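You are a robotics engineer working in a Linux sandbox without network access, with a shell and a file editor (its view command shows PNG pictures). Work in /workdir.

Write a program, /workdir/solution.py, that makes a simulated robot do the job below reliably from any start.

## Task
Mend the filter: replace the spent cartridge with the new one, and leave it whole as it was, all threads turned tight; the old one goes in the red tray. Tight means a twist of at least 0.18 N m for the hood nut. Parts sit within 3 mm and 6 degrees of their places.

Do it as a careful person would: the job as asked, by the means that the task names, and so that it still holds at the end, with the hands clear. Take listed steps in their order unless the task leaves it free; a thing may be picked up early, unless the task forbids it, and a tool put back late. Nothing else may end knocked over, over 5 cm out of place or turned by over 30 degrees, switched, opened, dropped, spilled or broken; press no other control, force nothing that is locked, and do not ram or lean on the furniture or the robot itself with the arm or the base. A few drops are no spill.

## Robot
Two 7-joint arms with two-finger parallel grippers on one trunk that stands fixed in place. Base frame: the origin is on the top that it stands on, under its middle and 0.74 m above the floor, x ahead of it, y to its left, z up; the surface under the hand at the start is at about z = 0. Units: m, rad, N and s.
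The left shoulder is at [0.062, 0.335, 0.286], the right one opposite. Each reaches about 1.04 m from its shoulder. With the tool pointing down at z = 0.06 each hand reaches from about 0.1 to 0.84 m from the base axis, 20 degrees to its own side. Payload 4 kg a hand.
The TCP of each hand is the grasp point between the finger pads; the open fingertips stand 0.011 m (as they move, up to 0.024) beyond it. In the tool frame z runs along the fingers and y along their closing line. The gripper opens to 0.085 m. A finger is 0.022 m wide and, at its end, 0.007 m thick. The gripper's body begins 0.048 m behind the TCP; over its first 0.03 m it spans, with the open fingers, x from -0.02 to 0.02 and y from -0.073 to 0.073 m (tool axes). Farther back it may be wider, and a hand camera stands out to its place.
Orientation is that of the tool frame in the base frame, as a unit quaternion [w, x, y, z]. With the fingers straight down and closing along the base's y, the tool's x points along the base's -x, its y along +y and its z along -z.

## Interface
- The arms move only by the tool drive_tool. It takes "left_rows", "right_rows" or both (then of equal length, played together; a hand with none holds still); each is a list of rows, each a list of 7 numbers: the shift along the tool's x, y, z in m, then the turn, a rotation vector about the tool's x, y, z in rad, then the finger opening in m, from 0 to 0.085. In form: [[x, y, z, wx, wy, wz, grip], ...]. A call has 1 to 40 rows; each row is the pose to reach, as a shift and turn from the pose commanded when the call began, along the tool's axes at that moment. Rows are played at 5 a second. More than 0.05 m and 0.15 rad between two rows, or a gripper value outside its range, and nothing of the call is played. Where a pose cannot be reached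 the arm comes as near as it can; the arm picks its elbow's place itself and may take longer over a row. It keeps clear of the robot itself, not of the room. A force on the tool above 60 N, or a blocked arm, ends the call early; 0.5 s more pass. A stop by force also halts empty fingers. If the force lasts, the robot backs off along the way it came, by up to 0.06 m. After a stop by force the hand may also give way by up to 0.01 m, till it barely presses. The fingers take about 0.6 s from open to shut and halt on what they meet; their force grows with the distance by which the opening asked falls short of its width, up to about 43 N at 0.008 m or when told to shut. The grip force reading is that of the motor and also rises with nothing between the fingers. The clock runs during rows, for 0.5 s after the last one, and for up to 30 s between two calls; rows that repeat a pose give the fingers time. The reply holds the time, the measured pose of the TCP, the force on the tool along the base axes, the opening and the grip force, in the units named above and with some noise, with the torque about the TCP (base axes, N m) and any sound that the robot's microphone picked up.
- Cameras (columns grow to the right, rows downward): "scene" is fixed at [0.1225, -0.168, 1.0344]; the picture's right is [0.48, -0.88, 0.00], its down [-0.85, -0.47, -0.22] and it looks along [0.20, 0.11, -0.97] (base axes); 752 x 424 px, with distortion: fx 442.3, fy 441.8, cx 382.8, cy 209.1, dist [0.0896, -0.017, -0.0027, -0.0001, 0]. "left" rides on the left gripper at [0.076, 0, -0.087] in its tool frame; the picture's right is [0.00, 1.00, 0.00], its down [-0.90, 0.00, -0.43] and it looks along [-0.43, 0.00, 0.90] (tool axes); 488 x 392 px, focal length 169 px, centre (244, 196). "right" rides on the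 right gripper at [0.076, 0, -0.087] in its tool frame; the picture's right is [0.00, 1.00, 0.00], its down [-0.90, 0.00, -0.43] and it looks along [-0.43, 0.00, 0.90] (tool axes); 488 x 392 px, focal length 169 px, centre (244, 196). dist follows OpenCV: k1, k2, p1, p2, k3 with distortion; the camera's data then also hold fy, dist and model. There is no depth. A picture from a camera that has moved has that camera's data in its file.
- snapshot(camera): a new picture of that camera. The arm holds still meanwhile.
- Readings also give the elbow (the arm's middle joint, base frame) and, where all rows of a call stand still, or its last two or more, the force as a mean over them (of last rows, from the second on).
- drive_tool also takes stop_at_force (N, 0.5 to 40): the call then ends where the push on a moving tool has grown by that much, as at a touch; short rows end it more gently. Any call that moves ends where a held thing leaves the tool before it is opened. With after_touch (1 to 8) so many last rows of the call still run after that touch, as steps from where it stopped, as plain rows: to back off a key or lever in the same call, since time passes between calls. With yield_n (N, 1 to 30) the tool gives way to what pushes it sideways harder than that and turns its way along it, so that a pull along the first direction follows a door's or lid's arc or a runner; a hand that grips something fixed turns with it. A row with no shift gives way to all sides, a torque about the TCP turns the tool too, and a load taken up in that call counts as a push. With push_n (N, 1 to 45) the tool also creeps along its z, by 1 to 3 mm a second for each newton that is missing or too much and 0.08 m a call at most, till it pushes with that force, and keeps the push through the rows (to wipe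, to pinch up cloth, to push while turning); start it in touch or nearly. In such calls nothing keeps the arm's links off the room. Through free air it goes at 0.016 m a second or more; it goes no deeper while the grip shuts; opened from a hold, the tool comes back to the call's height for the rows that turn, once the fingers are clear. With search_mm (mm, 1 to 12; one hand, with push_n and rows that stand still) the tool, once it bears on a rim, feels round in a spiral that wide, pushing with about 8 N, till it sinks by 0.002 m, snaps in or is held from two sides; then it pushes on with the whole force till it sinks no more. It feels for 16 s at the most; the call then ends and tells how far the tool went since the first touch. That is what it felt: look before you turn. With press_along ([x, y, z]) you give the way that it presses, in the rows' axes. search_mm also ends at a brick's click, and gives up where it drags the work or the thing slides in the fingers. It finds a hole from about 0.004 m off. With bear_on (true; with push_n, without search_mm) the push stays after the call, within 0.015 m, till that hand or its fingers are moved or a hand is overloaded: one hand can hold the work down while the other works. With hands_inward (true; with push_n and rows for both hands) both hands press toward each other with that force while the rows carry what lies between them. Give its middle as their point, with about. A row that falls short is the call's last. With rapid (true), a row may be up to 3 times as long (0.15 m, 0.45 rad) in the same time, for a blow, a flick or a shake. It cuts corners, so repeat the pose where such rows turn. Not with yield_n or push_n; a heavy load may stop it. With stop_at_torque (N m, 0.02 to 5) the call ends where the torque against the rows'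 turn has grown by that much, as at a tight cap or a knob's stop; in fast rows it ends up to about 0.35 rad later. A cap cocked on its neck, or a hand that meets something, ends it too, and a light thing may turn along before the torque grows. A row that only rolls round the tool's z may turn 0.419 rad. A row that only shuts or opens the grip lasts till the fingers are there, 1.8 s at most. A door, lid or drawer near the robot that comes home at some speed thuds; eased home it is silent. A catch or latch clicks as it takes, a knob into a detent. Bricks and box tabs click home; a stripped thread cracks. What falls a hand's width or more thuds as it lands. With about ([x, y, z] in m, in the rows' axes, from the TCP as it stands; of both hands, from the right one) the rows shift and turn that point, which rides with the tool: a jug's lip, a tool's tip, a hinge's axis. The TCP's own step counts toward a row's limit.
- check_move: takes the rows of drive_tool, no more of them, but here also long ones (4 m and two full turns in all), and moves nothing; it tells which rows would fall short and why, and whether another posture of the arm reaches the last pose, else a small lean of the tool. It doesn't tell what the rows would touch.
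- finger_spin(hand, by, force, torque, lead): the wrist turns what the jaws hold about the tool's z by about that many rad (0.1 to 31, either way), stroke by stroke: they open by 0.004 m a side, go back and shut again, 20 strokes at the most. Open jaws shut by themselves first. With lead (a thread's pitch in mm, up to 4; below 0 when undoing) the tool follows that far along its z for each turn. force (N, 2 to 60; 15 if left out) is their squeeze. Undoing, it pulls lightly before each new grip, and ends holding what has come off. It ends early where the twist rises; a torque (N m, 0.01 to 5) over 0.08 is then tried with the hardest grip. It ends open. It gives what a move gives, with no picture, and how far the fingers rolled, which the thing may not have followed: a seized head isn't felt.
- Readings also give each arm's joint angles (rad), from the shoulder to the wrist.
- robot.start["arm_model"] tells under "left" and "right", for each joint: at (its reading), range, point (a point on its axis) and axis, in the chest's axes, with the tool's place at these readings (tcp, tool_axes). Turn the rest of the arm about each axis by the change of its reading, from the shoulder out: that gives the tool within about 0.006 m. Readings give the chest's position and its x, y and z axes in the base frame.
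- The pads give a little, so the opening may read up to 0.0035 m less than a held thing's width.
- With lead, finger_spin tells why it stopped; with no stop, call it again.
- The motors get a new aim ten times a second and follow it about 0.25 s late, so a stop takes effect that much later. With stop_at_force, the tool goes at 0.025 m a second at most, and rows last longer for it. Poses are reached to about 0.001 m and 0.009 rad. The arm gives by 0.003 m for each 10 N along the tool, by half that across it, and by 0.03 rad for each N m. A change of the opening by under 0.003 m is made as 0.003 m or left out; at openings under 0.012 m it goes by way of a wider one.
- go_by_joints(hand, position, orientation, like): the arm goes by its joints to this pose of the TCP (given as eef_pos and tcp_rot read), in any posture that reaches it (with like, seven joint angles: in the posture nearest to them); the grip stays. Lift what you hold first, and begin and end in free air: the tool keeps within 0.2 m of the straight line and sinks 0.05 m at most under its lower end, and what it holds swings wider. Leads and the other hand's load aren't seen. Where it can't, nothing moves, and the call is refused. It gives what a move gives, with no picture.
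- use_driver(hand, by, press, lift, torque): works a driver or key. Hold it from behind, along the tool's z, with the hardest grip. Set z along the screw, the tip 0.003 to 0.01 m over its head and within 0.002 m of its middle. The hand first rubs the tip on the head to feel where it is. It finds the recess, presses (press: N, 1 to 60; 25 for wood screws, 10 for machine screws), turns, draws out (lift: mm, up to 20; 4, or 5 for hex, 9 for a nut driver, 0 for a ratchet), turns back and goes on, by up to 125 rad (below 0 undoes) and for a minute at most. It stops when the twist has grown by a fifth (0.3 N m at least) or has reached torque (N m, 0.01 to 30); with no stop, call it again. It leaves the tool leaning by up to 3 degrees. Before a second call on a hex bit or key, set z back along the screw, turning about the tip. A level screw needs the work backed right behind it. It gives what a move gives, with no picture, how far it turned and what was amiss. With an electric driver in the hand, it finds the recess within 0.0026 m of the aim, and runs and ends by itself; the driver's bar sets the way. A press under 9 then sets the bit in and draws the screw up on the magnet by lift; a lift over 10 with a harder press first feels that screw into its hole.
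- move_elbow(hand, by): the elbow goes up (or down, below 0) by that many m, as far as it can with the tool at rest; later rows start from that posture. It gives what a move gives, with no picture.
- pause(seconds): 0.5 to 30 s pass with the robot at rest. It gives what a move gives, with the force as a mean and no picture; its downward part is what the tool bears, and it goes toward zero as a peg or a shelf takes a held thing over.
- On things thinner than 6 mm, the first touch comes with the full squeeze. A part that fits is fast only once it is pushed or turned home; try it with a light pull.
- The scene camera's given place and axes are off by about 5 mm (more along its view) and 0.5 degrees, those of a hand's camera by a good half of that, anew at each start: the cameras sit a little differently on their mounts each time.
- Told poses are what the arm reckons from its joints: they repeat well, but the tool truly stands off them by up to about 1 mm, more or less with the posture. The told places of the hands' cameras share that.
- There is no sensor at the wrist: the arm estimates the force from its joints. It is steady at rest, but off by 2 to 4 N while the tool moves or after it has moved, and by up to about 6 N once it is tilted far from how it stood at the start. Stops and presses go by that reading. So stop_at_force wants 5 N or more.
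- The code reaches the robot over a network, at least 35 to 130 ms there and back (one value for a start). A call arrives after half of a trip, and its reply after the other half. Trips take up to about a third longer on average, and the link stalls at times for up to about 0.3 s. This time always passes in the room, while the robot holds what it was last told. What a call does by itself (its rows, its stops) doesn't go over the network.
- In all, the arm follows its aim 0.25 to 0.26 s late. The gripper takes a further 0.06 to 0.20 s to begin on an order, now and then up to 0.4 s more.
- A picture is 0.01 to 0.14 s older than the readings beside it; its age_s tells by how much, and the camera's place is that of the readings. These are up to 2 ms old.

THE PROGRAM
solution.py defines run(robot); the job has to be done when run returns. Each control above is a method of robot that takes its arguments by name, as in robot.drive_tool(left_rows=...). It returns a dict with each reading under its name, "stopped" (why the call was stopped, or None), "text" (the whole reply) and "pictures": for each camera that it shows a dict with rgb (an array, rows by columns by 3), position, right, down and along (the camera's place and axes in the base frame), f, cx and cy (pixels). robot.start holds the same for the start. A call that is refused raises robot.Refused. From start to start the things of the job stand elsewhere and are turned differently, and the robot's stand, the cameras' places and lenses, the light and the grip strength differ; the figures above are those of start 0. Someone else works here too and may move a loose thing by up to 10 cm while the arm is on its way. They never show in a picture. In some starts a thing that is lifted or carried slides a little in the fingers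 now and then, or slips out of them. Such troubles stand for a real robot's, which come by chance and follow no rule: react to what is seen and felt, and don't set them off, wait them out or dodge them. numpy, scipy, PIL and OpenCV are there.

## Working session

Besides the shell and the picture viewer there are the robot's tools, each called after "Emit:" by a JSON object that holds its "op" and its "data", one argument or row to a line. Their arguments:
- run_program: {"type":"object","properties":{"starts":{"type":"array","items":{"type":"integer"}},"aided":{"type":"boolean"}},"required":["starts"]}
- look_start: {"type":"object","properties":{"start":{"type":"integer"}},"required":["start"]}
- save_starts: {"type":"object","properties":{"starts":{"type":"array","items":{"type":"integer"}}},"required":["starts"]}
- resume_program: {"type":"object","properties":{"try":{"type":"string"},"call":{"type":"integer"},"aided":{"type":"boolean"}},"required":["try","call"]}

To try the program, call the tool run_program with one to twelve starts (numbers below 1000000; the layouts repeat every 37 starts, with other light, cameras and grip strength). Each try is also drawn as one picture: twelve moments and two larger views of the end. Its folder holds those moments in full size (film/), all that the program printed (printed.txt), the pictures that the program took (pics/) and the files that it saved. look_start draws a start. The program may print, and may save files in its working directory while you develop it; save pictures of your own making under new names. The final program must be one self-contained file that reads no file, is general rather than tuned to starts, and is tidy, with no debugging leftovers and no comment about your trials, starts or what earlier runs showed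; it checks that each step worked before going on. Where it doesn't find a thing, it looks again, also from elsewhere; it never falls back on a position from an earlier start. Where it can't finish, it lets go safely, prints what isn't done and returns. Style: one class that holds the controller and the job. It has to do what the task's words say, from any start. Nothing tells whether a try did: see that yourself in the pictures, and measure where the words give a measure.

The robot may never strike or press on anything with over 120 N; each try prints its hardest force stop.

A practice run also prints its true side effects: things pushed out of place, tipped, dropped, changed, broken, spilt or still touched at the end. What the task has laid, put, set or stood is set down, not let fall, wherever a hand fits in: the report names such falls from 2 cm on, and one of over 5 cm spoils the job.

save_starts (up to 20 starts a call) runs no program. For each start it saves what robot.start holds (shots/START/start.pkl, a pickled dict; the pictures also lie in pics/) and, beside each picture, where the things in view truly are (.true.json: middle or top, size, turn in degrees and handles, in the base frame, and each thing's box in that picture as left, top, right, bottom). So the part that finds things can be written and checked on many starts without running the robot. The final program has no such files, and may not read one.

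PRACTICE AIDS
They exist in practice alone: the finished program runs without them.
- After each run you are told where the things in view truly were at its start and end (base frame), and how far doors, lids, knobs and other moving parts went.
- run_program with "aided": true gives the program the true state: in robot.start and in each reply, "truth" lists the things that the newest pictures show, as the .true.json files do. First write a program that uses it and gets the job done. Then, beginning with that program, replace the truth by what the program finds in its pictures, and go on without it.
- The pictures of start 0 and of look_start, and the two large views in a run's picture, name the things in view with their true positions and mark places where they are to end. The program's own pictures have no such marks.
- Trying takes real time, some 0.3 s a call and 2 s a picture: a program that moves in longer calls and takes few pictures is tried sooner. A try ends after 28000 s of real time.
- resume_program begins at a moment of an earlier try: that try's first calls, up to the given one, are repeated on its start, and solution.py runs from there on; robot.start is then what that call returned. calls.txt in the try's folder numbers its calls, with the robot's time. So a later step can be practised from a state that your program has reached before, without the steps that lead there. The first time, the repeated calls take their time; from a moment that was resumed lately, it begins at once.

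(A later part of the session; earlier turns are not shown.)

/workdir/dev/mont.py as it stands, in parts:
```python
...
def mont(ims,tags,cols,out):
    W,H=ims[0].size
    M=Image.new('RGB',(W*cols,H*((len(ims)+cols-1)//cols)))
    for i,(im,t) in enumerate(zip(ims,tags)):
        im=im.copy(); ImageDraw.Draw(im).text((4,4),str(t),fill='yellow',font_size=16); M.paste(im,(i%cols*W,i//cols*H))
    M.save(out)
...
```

View /workdir/dev/a.png

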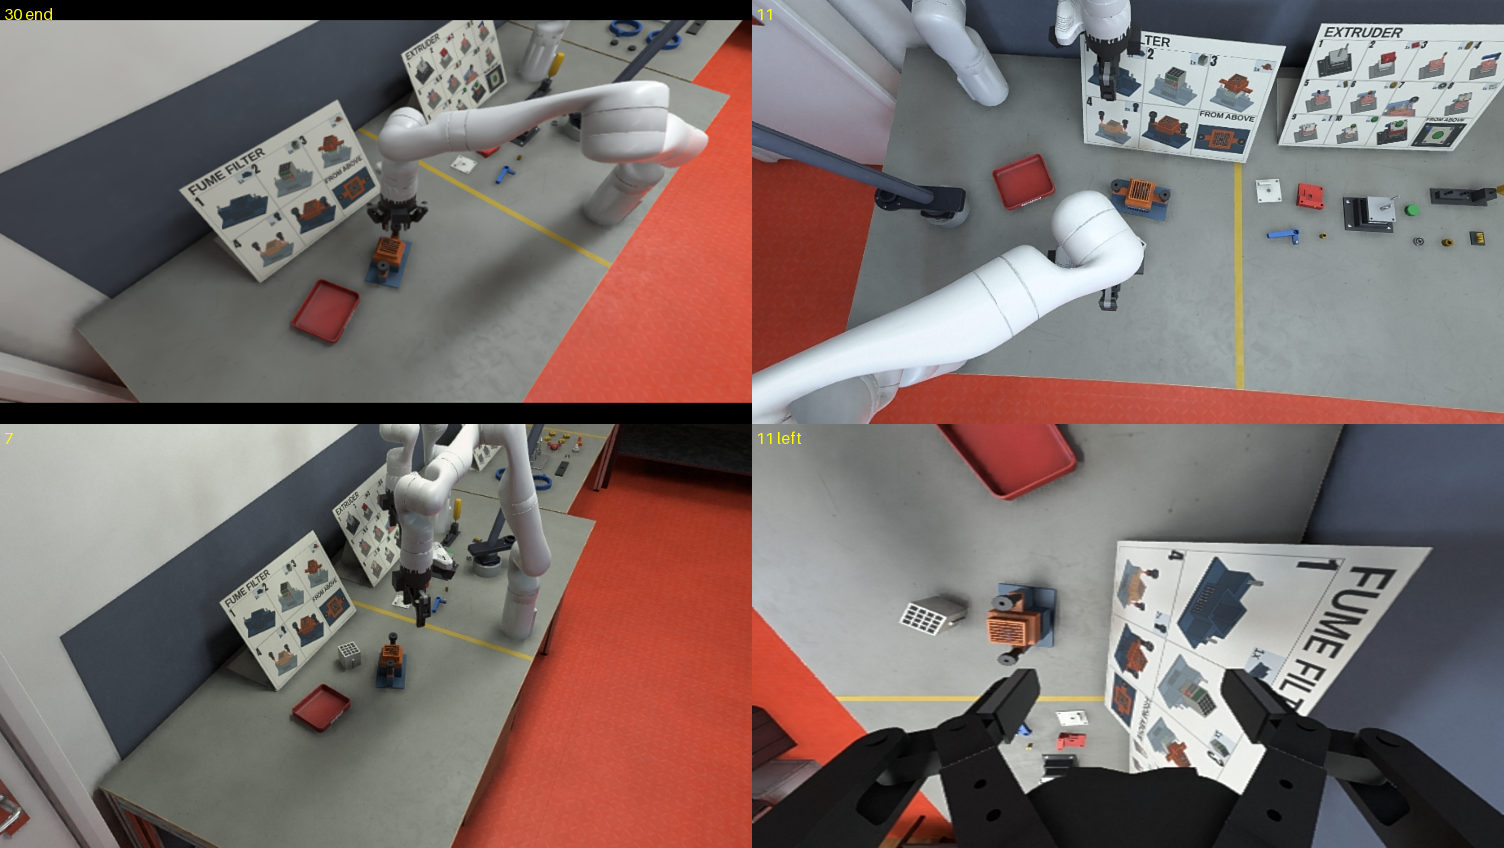

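```bash
cd /workdir; ls; ls dev runs; cat dev/base.py; cat dev/mont.py
```

```text
dev
pics
runs
shots
solution.py
start0
dev:
a.png
b.png
base.py
c.png
e1.py
m0.png
m1.png
m2.png
mont.py
pp.sh
summ.py

runs:
003_start0
004_start0
005_start0
006_start0
007_start0
008_start0
009_start0
010_start0
011_start0
012_start0
012_start4
013_start0
013_start10
013_start12
013_start28
013_start30
013_start4
import numpy as np, cv2, pickle, time
from scipy.spatial.transform import Rotation as Rot

def down(yaw, tilt=0.0):
    c, s = np.cos(yaw), np.sin(yaw)
    R = np.array([[c, s, 0], [s, -c, 0], [0, 0, -1.0]])
    return R @ Rot.from_rotvec([0, tilt, 0]).as_matrix()

class Base:
    def __init__(self, robot):
        self.robot = robot
        self.last = robot.start
        self.grip = {h: min(0.085,robot.start[h+'_width']) for h in ('left','right')}
        self.log = []
    def pose(self, h):
        w, x, y, z = self.last[h + '_tcp_rot']
        return np.array(self.last[h + '_eef_pos']), Rot.from_quat([x, y, z, w]).as_matrix()
    def yaw(self,h):
        R=self.pose(h)[1]; return np.arctan2(R[0,1],-R[1,1])
    def call(self, name, show=True, **kw):
        r = getattr(self.robot, name)(**kw)
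        self.last = {**self.last, **r}
        if show: print('>>', name, {k:v for k,v in kw.items() if 'rows' not in k}, '\n  ', self.short(r))
        return r
    def short(self,r):
        return ' | '.join(l for l in r['text'].split('\n') if not any(k in l for k in ('chest','elbow')) and not l.startswith(self.other))
    other='right'
    def move(self, h, p=None, R=None, grip=None, step=0.04, turn=0.14, hold=0, dyaw=None, show=True, **kw):
        p0, R0 = self.pose(h)
        p = p0 if p is None else np.array(p, float)
        R = R0 if R is None else R
        if grip is not None: self.grip[h] = grip
        d = R0.T @ (p - p0)
        w = Rot.from_matrix(R0.T @ R).as_rotvec()
        n = max(1, int(np.ceil(max(np.linalg.norm(d) / step, np.linalg.norm(w) / turn))))
        rows = [[*(d * k / n), *(w * k / n), self.grip[h]] for k in range(1, n + 1)]
        rows += [rows[-1]] * hold
        rows=[[float(v) for v in r] for r in rows]
        assert len(rows)<=40
        return self.call('drive_tool', show=show, **{h + '_rows': rows}, **kw)
    def snap(self, cam, tag=''):
        r = self.robot.snapshot(camera=cam)
        self.last = {**self.last, **r}
        self.log.append(dict(tag=tag, cam=cam, pic=r['pictures'][cam], truth=r.get('truth'), read={k:v for k,v in r.items() if k not in('pictures','truth','text')}))
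        return r['pictures'][cam]
    def save(self):
        pickle.dump(self.log, open('log.pkl','wb'))
    def truth(self, name):
        T=self.last['truth']
        if isinstance(T,dict): T=T['things']
        return [t for t in T if t['name']==name]
import sys,pickle,numpy as np
from PIL import Image,ImageDraw
def mont(ims,tags,cols,out):
    W,H=ims[0].size
    M=Image.new('RGB',(W*cols,H*((len(ims)+cols-1)//cols)))
    for i,(im,t) in enumerate(zip(ims,tags)):
        im=im.copy(); ImageDraw.Draw(im).text((4,4),str(t),fill='yellow',font_size=16); M.paste(im,(i%cols*W,i//cols*H))
    M.save(out)
if __name__=='__main__':
    L=pickle.load(open(sys.argv[1]+'/log.pkl','rb')); pre=sys.argv[2].split(',')
    box=tuple(map(int,sys.argv[3].split(','))); sc=float(sys.argv[4]); cols=int(sys.argv[5])
    S=[l for l in L if any(l['tag'].startswith(p) for p in pre)]
    ims=[Image.fromarray(l['pic']['rgb']).crop(box) for l in S]
    ims=[im.resize((int(im.width*sc),int(im.height*sc)),Image.LANCZOS).rotate(180) for im in ims]
    mont(ims,[l['tag'] for l in S],cols,sys.argv[6] if len(sys.argv)>6 else 'dev/a.png')
```

View /workdir/start0/pics/000_scene.png

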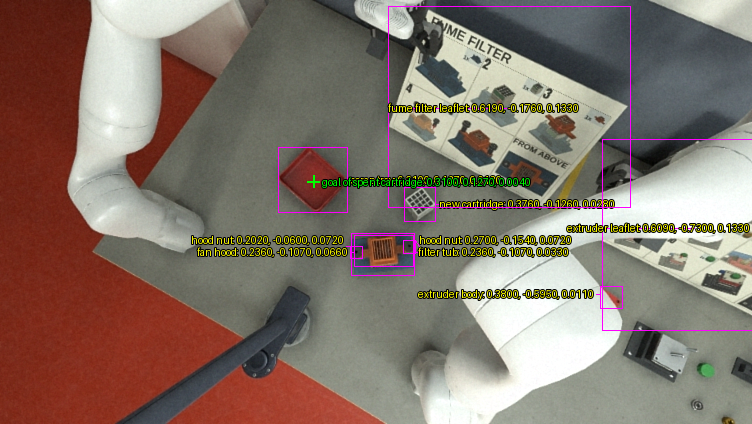

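```bash
cd /workdir; python3 - <<'E'
import pickle,glob
for f in sorted(glob.glob('runs/*/log.pkl')):
    L=pickle.load(open(f,'rb'))
    print(f,len(L),[l['tag'] for l in L])
E
python3 dev/mont.py runs/004_start0 filt,cart 0,0,488,392 1 4 dev/a.png
```

```text
runs/003_start0/log.pkl 1 ['leaflet']
runs/004_start0/log.pkl 15 ['leaflet', 'cart155', 'cart200', 'cart245', 'cart290', 'cart335', 'cart380', 'cart425', 'filt396', 'filt351', 'filt306', 'filt261', 'filt216', 'filt171', 'filt126']
runs/005_start0/log.pkl 7 ['above', 'at', 'grip', 'spin0', 'spin1', 'spin2', 'spin3']
runs/006_start0/log.pkl 15 ['at', 'spin0', 'spin1', 'spin2', 'spin3', 'pull4', 'spin4', 'pull5', 'spin5', 'pull6', 'spin6', 'pull7', 'spin7', 'pull8', 'spin8']
runs/007_start0/log.pkl 19 ['', 'nut0up', 'nut0low', 'nut0open', 'nut0left', 'at', 'undone', 'nut1up', 'nut1low', 'nut1open', 'nut1left', '', 'nonuts270', 'nonuts225', 'nonuts180', 'hoodat', 'hoodgrip', 'hoodup', 'hoodup2']
runs/008_start0/log.pkl 20 ['', 'parked', 'open180', 'open225', 'open270', 'open360', 'open450', 'oldat', 'oldgrip', 'oldup', 'oldup2', 'oldtray', 'oldleft', 'empty450', 'empty405', 'empty360', 'empty270', 'empty225', 'empty180', 'emptytop']
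runs/009_start0/log.pkl 14 ['', 'newat', 'newgrip', 'newover', 'newover2', 'newin', 'newleft', 'hoodgrip', 'hoodover', 'hoodin', 'hoodleft', 'nutgrip', 'nutover', 'nutin']
runs/010_start0/log.pkl 7 ['on0', 'on1', 'on2', 'on3', 'on4', 'on5', 'spin']
runs/011_start0/log.pkl 14 ['', '', '', '', '', '', '', '', '', '', '', '', '', '']
runs/012_start0/log.pkl 8 ['', '', '', '', '', '', '', '']
runs/012_start4/log.pkl 8 ['', '', '', '', '', '', '', '']
runs/013_start0/log.pkl 13 ['at', 'A0', 'A1', 'A2', 'B0', 'B1', 'B2', 'C0', 'C1', 'C2', 'D0', 'D1', 'D2']
runs/013_start10/log.pkl 13 ['at', 'A0', 'A1', 'A2', 'B0', 'B1', 'B2', 'C0', 'C1', 'C2', 'D0', 'D1', 'D2']
runs/013_start12/log.pkl 13 ['at', 'A0', 'A1', 'A2', 'B0', 'B1', 'B2', 'C0', 'C1', 'C2', 'D0', 'D1', 'D2']
runs/013_start28/log.pkl 13 ['at', 'A0', 'A1', 'A2', 'B0', 'B1', 'B2', 'C0', 'C1', 'C2', 'D0', 'D1', 'D2']
runs/013_start30/log.pkl 13 ['at', 'A0', 'A1', 'A2', 'B0', 'B1', 'B2', 'C0', 'C1', 'C2', 'D0', 'D1', 'D2']
runs/013_start4/log.pkl 13 ['at', 'A0', 'A1', 'A2', 'B0', 'B1', 'B2', 'C0', 'C1', 'C2', 'D0', 'D1', 'D2']
```

View /workdir/dev/a.png

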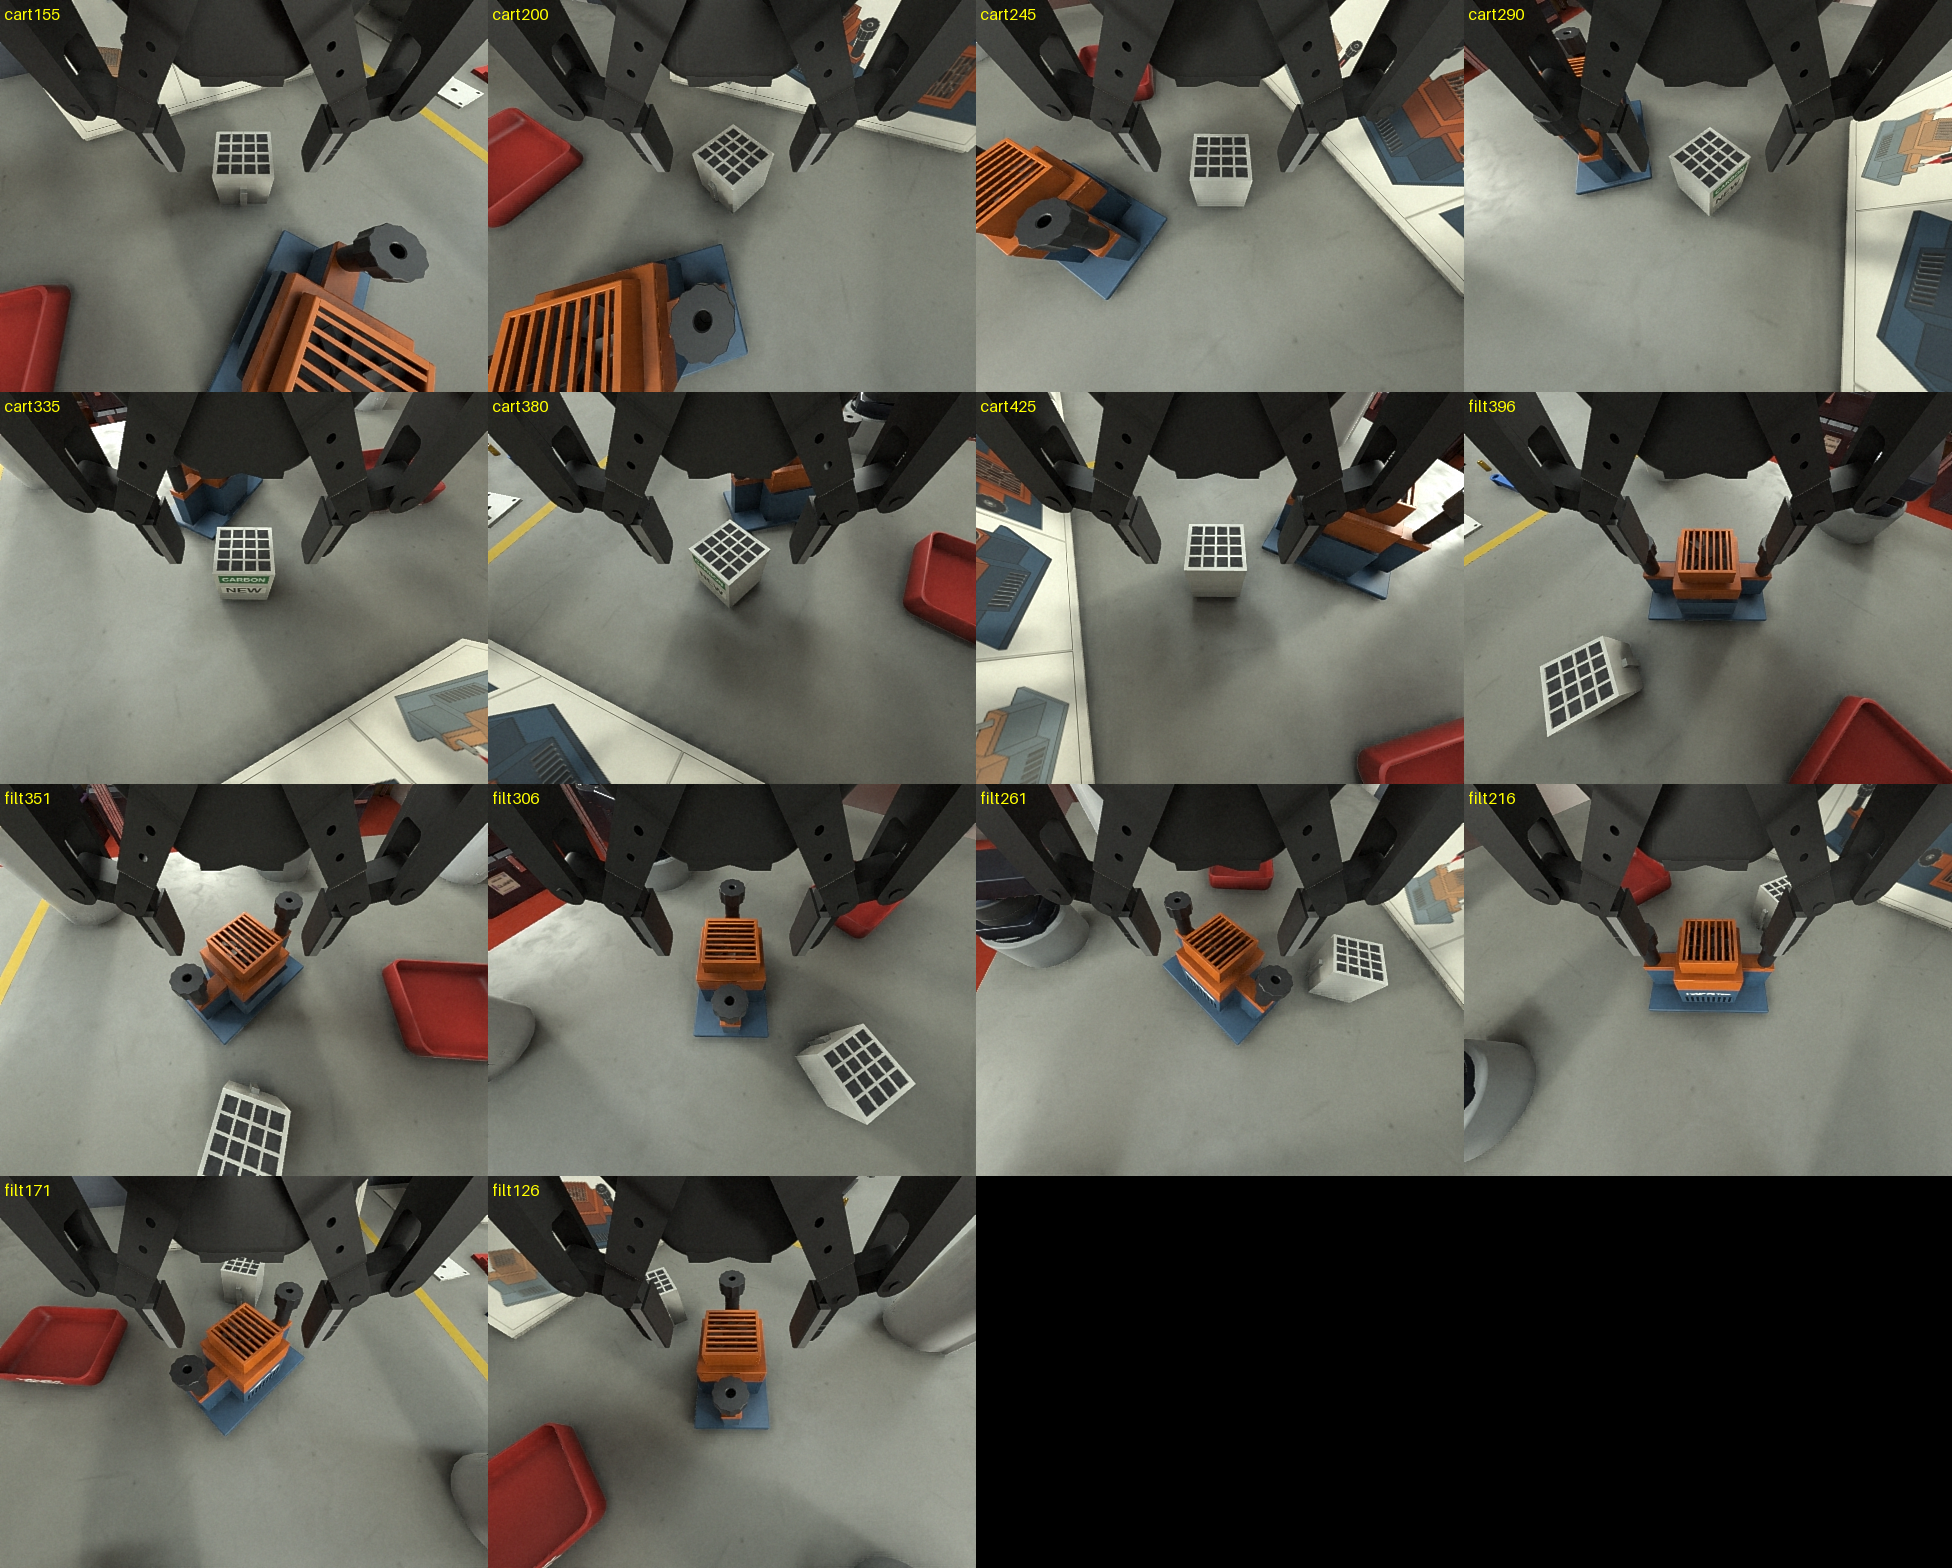

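```bash
cd /workdir; python3 - <<'E'
import pickle,json,numpy as np,glob
for s in range(37):
    st=pickle.load(open(f'shots/{s}/start.pkl','rb'))
    T={}
    for cam in ('scene','left','right'):
        j=json.load(open(f'shots/{s}/pics/000_{cam}.true.json'))
        if isinstance(j,dict): j=j.get('things',j)
        for t in j: T.setdefault(t['name'],t)
    out=f'{s:2d} '
    for h in ('left','right'):
        am=st['arm_model'][h]
        sh=np.array([0.062,0.335 if h=='left' else -0.335])
        ds=[]
        for n in ('filter tub','new cartridge','red tray'):
            if n in T:
                c=np.array(T[n].get('centre',T[n].get('top')))[:2]
                ds.append(np.linalg.norm(c-sh))
            else: ds.append(np.nan)
        out+=h[0]+' '+' '.join('%.2f'%d for d in ds)+'  '
    for n in ('filter tub','new cartridge','red tray','fume filter leaflet'):
        if n in T:
            c=np.array(T[n].get('centre',T[n].get('top')))[:2]
            out+='(%.2f %.2f %4.0f) '%(c[0],c[1],T[n].get('yaw',np.nan))
        else: out+='(   -    -    -) '
    out+=str(np.round(st['left_eef_pos'],2))+str(np.round(st['right_eef_pos'],2))
    print(out)
print(st['arm_model']['left'])
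E
```

```text
 0 l 0.48 0.56 0.32  r 0.29 0.38 0.52  (0.24 -0.11  -54) (0.38 -0.13   65) (0.31 0.13 -102) (0.62 -0.18  -91) [0.54 0.03 0.33][ 0.46 -0.43  0.36]
 1 l 0.43 0.55 0.29  r 0.36 0.23 0.53  (0.28 -0.04 -100) (0.24 -0.19 -177) (0.29 0.15  -18) (0.61 0.05  -87) [0.44 0.13 0.33][ 0.49 -0.24  0.3 ]
 2 l 0.46 0.57 0.28  r 0.41 0.27 0.54  (0.34 -0.03  -35) (0.29 -0.18  171) (0.27 0.16 -106) (0.54 0.06  -91) [0.42 0.18 0.32][ 0.46 -0.28  0.33]
 3 l 0.41 0.62 0.35  r 0.41 0.40 0.64  (0.30 0.00 -116) (0.42 -0.16   88) (0.39 0.21  -64) (0.60 0.04  -94) [0.48 0.26 0.32][ 0.43 -0.16  0.3 ]
 4 l 0.53 0.44 0.27  r 0.44 0.36 0.46  (0.41 -0.06  -70) (0.28 -0.05   80) (0.20 0.11   55) (0.61 -0.09  -92) [0.44 0.15 0.34][ 0.47 -0.28  0.33]
 5 l 0.51 0.55 0.33  r 0.37 0.21 0.54  (0.34 -0.09 -126) (0.21 -0.19   64) (0.33 0.13  -67) (0.60 -0.10  -98) [0.44 0.12 0.34][ 0.47 -0.28  0.28]
 6 l 0.42 0.50 0.36  r 0.34 0.45 0.58  (0.23 -0.04 -124) (0.40 -0.03    6) (0.37 0.15  -58) (0.59 0.06  -85) [0.43 0.16 0.25][ 0.48 -0.25  0.34]
 7 l 0.43 0.54 0.67  r 0.84 0.84 1.04  (0.49 0.38 -113) (0.60 0.31    9) (0.72 0.47 -146) (0.73 0.15 -138) [0.48 0.5  0.32][0.37 0.07 0.28]
 8 l 0.45 0.44 0.27  r 0.29 0.47 0.55  (0.22 -0.09 -128) (0.37 0.02  117) (0.28 0.17  -99) (0.54 -0.10  -83) [0.37 0.08 0.34][ 0.47 -0.27  0.28]
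 9 l 0.53 0.47 0.76  r 0.99 0.78 1.22  (0.55 0.53 -163) (0.53 0.29  -44) (0.74 0.67 -125) (   -    -    -) [0.39 0.44 0.35][0.37 0.05 0.23]
10 l 0.54 0.39 0.68  r 0.89 0.73 1.07  (0.60 0.37 -139) (0.45 0.28  150) (0.72 0.51 -124) (   -    -    -) [0.45 0.47 0.35][0.37 0.04 0.3 ]
11 l 0.50 0.57 0.28  r 0.56 0.48 0.43  (0.47 0.05   -9) (0.46 -0.07  -36) (0.18 0.08   26) (0.54 0.27   -5) [0.41 0.21 0.31][ 0.43 -0.15  0.27]
12 l 0.49 0.35 0.20  r 0.24 0.39 0.54  (0.19 -0.14 -117) (0.22 0.02  114) (0.19 0.19 -115) (0.45 -0.14  -94) [ 0.38 -0.03  0.25][ 0.36 -0.29  0.34]
13 l 0.45 0.56 0.22  r 0.34 0.16 0.58  (0.27 -0.07 -111) (0.17 -0.21 -156) (0.25 0.22  -89) (0.51 0.03  -91) [0.45 0.09 0.32][ 0.45 -0.31  0.26]
14 l 0.55 0.31 0.69  r 0.87 0.73 1.06  (0.61 0.34 -122) (0.38 0.32 -111) (0.74 0.48 -117) (   -    -    -) [0.42 0.63 0.29][0.38 0.02 0.34]
15 l 0.51 0.62 0.33  r 0.25 0.35 0.50  (0.23 -0.15 -117) (0.38 -0.20   68) (0.29 0.10  -77) (0.56 -0.06  -90) [ 0.37 -0.04  0.36][ 0.47 -0.59  0.27]
16 l 0.43 0.53 0.38  r 0.34 0.19 0.55  (0.25 -0.06  -41) (0.18 -0.18   -4) (0.38 0.12  -96) (0.58 0.11  -95) [0.45 0.08 0.35][ 0.55 -0.37  0.26]
17 l 0.57 0.36 0.39  r 0.41 0.42 0.60  (0.41 -0.12 -123) (0.26 0.03   50) (0.41 0.15   86) (0.62 0.05  -92) [0.45 0.11 0.3 ][ 0.46 -0.29  0.32]
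18 l 0.39 0.58 0.16  r 0.36 0.26 0.59  (0.23 -0.02 -115) (0.28 -0.20  -26) (0.19 0.24 -103) (0.49 0.04  -81) [0.42 0.19 0.26][ 0.42 -0.19  0.33]
19 l 0.44 0.58 0.30  r 0.42 0.29 0.64  (0.33 -0.01 -115) (0.31 -0.19  -89) (0.35 0.23  -63) (0.58 -0.07  -88) [0.42 0.18 0.35][ 0.42 -0.19  0.32]
20 l 0.42 0.50 0.31  r 0.52 0.28 0.39  (0.39 0.07 -126) (0.26 -0.13   43) (0.17 0.04  -73) (0.61 0.09  -94) [0.42 0.19 0.35][ 0.43 -0.17  0.33]
21 l 0.52 0.48 0.41  r 0.39 0.23 0.54  (0.36 -0.09 -111) (0.18 -0.13  121) (0.40 0.09  -57) (0.61 -0.09  -92) [0.54 0.08 0.32][ 0.42 -0.34  0.26]
22 l 0.39 0.58 0.29  r 0.43 0.31 0.62  (0.30 0.02  -71) (0.33 -0.18  138) (0.33 0.22  -96) (0.59 0.06  -98) [0.47 0.27 0.29][ 0.43 -0.17  0.33]
23 l 0.40 0.59 0.31  r 0.50 0.29 0.65  (0.36 0.07 -112) (0.32 -0.20   50) (0.36 0.24  -99) (0.57 0.08  -88) [0.52 0.35 0.3 ][ 0.44 -0.14  0.28]
24 l 0.47 0.56 0.46  r 0.49 0.39 0.28  (0.40 0.01  -72) (0.39 -0.12  -51) (0.21 -0.10  -22) (0.60 0.01  -93) [0.49 0.23 0.25][ 0.43 -0.17  0.33]
25 l 0.45 0.56 0.36  r 0.30 0.38 0.54  (0.23 -0.08 -126) (0.38 -0.13   89) (0.36 0.12  -62) (0.58 -0.15  -94) [0.54 0.04 0.29][ 0.51 -0.37  0.25]
26 l 0.47 0.59 0.28  r 0.32 0.22 0.58  (0.27 -0.09 -105) (0.26 -0.22   14) (0.30 0.19  -65) (0.54 -0.03  -82) [0.38 0.02 0.26][ 0.35 -0.3   0.34]
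27 l 0.47 0.60 0.35  r 0.30 0.32 0.56  (0.25 -0.10  -89) (0.35 -0.20   93) (0.35 0.14  -57) (0.61 -0.17  -88) [0.54 0.09 0.29][ 0.35 -0.3   0.35]
28 l 0.34 0.55 0.29  r 0.38 0.21 0.61  (0.19 0.02  -93) (0.21 -0.19   56) (0.32 0.21  -88) (0.55 -0.00  -83) [0.47 0.27 0.29][ 0.43 -0.16  0.27]
29 l 0.49 0.34 0.73  r 0.90 0.78 1.13  (0.55 0.43 -122) (0.40 0.36  -82) (0.76 0.56 -131) (0.73 0.19 -126) [0.43 0.56 0.25][0.37 0.06 0.26]
30 l 0.59 0.54 0.76  r 0.97 0.83 1.17  (0.64 0.45 -114) (0.60 0.29  -98) (0.79 0.58 -118) (   -    -    -) [0.46 0.5  0.32][0.38 0.02 0.31]
31 l 0.51 0.52 0.34  r 0.39 0.24 0.58  (0.36 -0.08  -64) (0.23 -0.16   71) (0.36 0.17 -106) (0.60 -0.02  -82) [0.45 0.1  0.28][ 0.51 -0.27  0.26]
32 l 0.53 0.52 0.64  r 1.00 0.77 1.00  (0.55 0.54 -129) (0.57 0.24  -56) (0.69 0.44 -120) (   -    -    -) [0.41 0.5  0.32][0.38 0.01 0.32]
33 l 0.45 0.60 0.31  r 0.32 0.21 0.54  (0.25 -0.07 -133) (0.24 -0.24  137) (0.31 0.14  -65) (0.60 -0.13  -81) [0.37 0.04 0.27][ 0.45 -0.31  0.25]
34 l 0.54 0.65 0.35  r 0.41 0.23 0.60  (0.39 -0.10  -33) (0.28 -0.27 -170) (0.38 0.18  -86) (0.61 0.02  -91) [0.44 0.12 0.29][ 0.53 -0.38  0.25]
35 l 0.34 0.55 0.42  r 0.40 0.38 0.52  (0.22 0.03 -113) (0.37 -0.12   94) (0.39 0.07   -3) (0.62 -0.02  -89) [0.41 0.21 0.33][ 0.45 -0.11  0.27]
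36 l 0.41 0.53 0.24  r 0.38 0.19 0.54  (0.28 -0.02 -100) (0.17 -0.18   50) (0.24 0.17  -57) (0.50 0.16  -95) [0.44 0.15 0.26][ 0.49 -0.23  0.29]
{'at': [-0.10315, 0.40544, -0.7854, 1.6249, 0.30002, 1.23657, 2.39965], 'range': [[-3.05433, 3.05433], [-2.19911, 2.19911], [-3.05433, 3.05433], [0.03491, 2.53073], [-3.05433, 3.05433], [-2.04204, 2.04204], [-3.05433, 3.05433]], 'point': [[0.06, 0.33, -0.1283], [0.0594, 0.3353, 0.0], [0.1413, 0.3502, 0.1934], [0.2202, 0.3539, 0.3885], [0.3618, 0.2161, 0.3218], [0.4355, 0.1484, 0.2871], [0.4354, 0.1483, 0.1196]], 'axis': [[0.0, 0.0, -1.0], [-0.103, 0.9947, 0.0], [0.3924, 0.0406, 0.9189], [0.5735, 0.7703, -0.279], [0.6969, -0.6377, -0.3282], [0.6751, 0.7377, 0.0002], [0.0, 0.0003, -1.0]], 'slides': [False, False, False, False, False, False, False], 'tcp': [0.4354, 0.1483, -0.0224], 'tool_axes': [[-1.0, -0.0008, 0.0], [-0.0008, 1.0, 0.0003], [0.0, 0.0003, -1.0]]}
```

```bash
cd /workdir; python3 - <<'E'
import sys; sys.path.insert(0,'dev')
from mont import mont
from PIL import Image
import pickle
ims=[];tags=[]
for s in range(20):
    st=pickle.load(open(f'shots/{s}/start.pkl','rb'))
    ims.append(Image.fromarray(st['pictures']['scene']['rgb']).resize((500,282),Image.LANCZOS)); tags.append(s)
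mont(ims,tags,4,'dev/a.png')
E
```

```text
(no output)
```

View /workdir/dev/a.png

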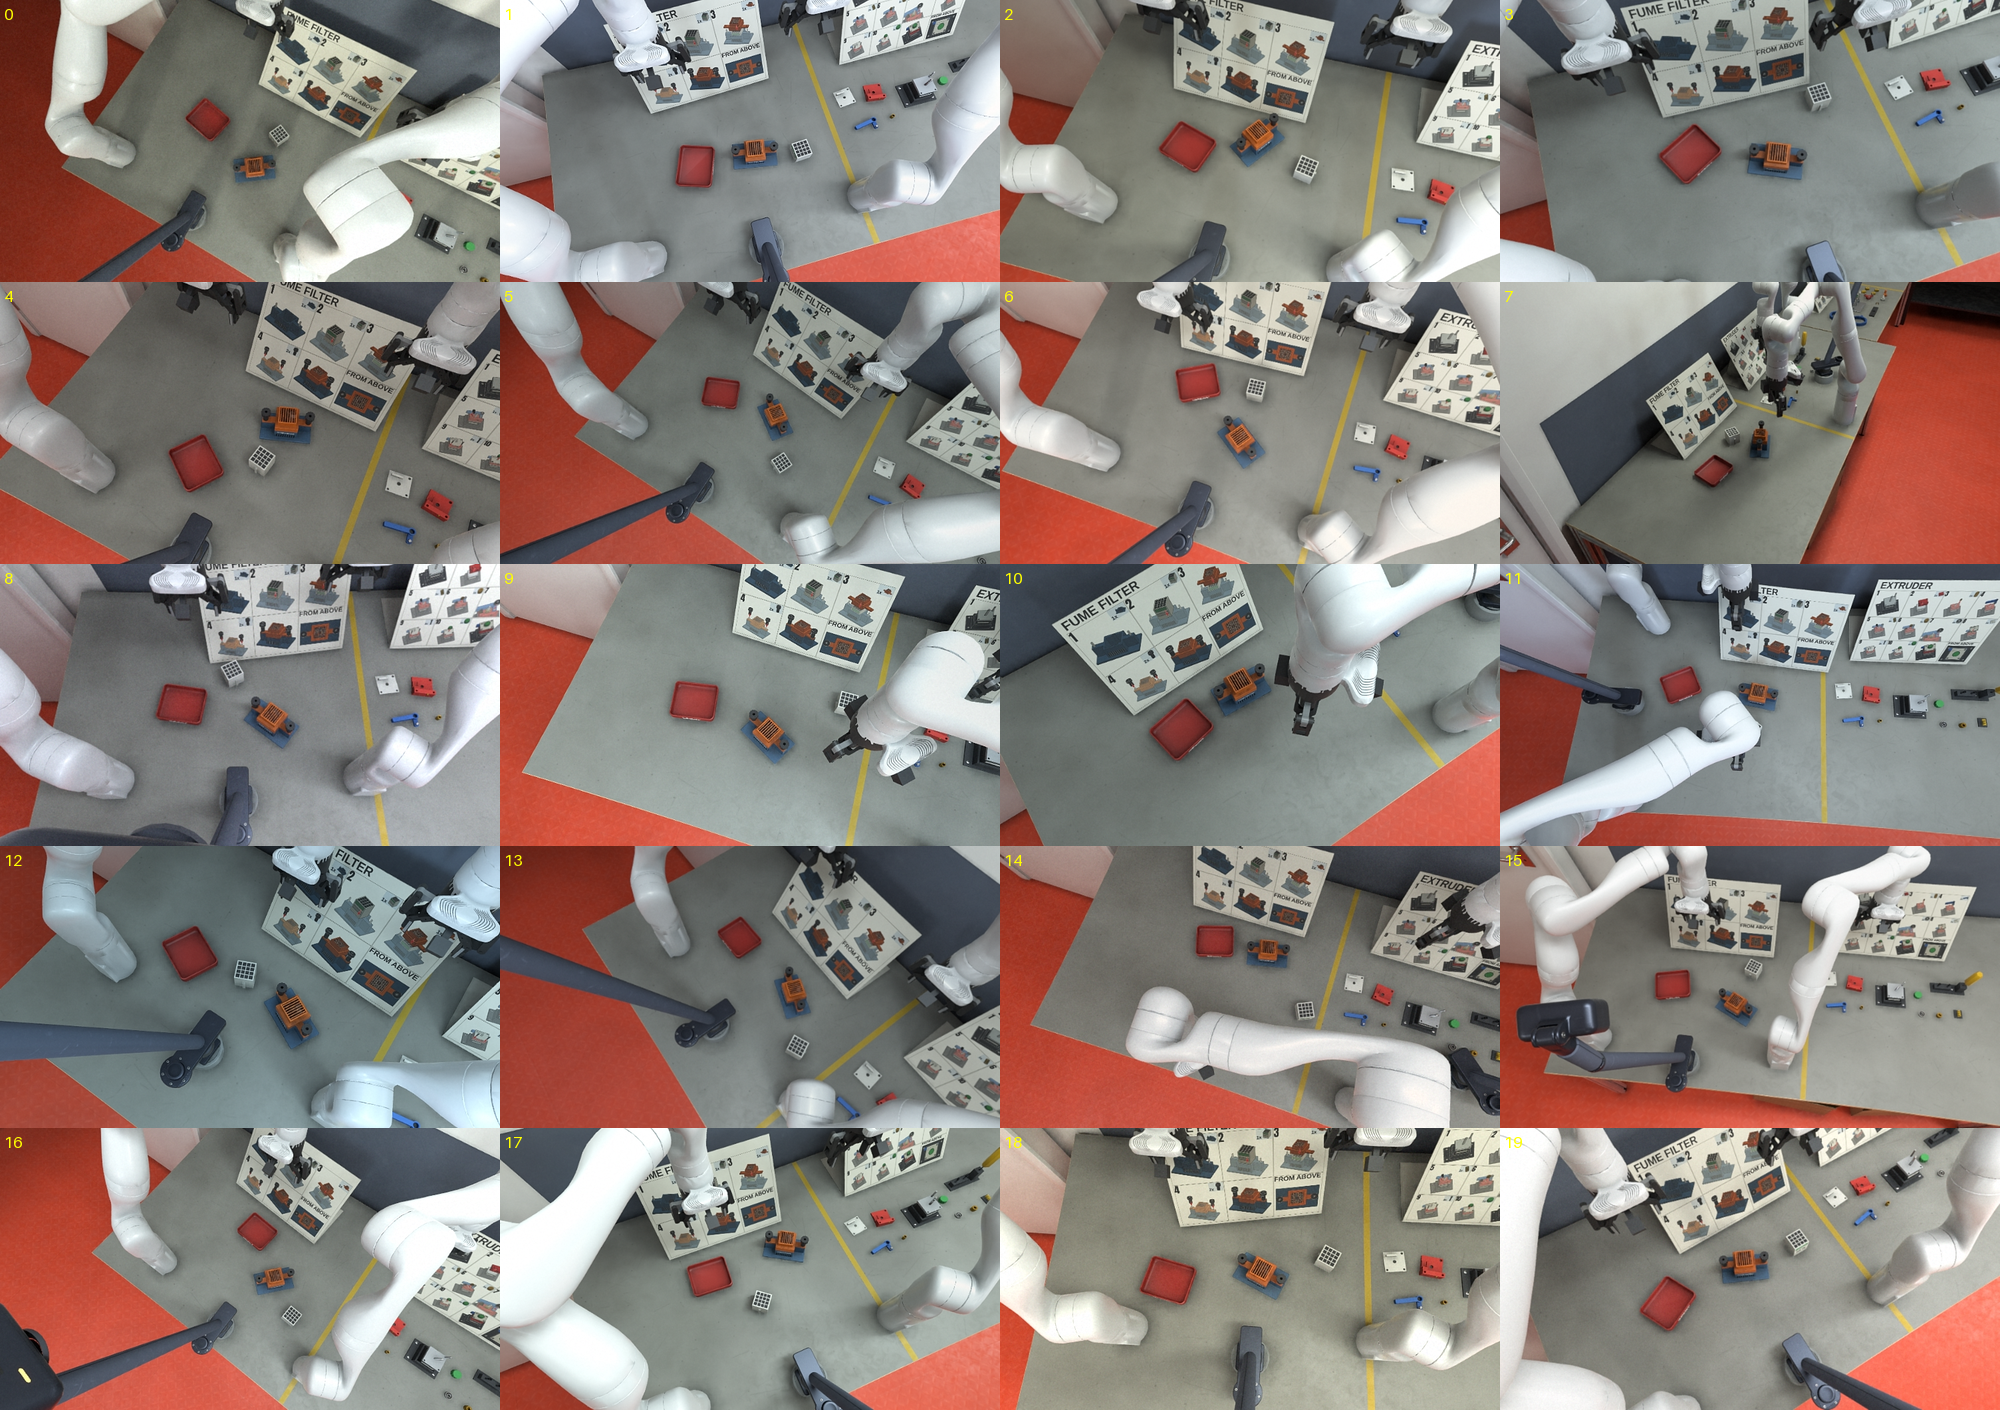

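```bash
cd /workdir; python3 dev/mont.py runs/004_start0 filt396,filt351,filt306,filt261,filt216,filt171 164,120,324,300 4 3 dev/a.png; python3 dev/mont.py runs/008_start0 empty 164,110,324,290 3 4 dev/b.png
```

```text
(no output)
```

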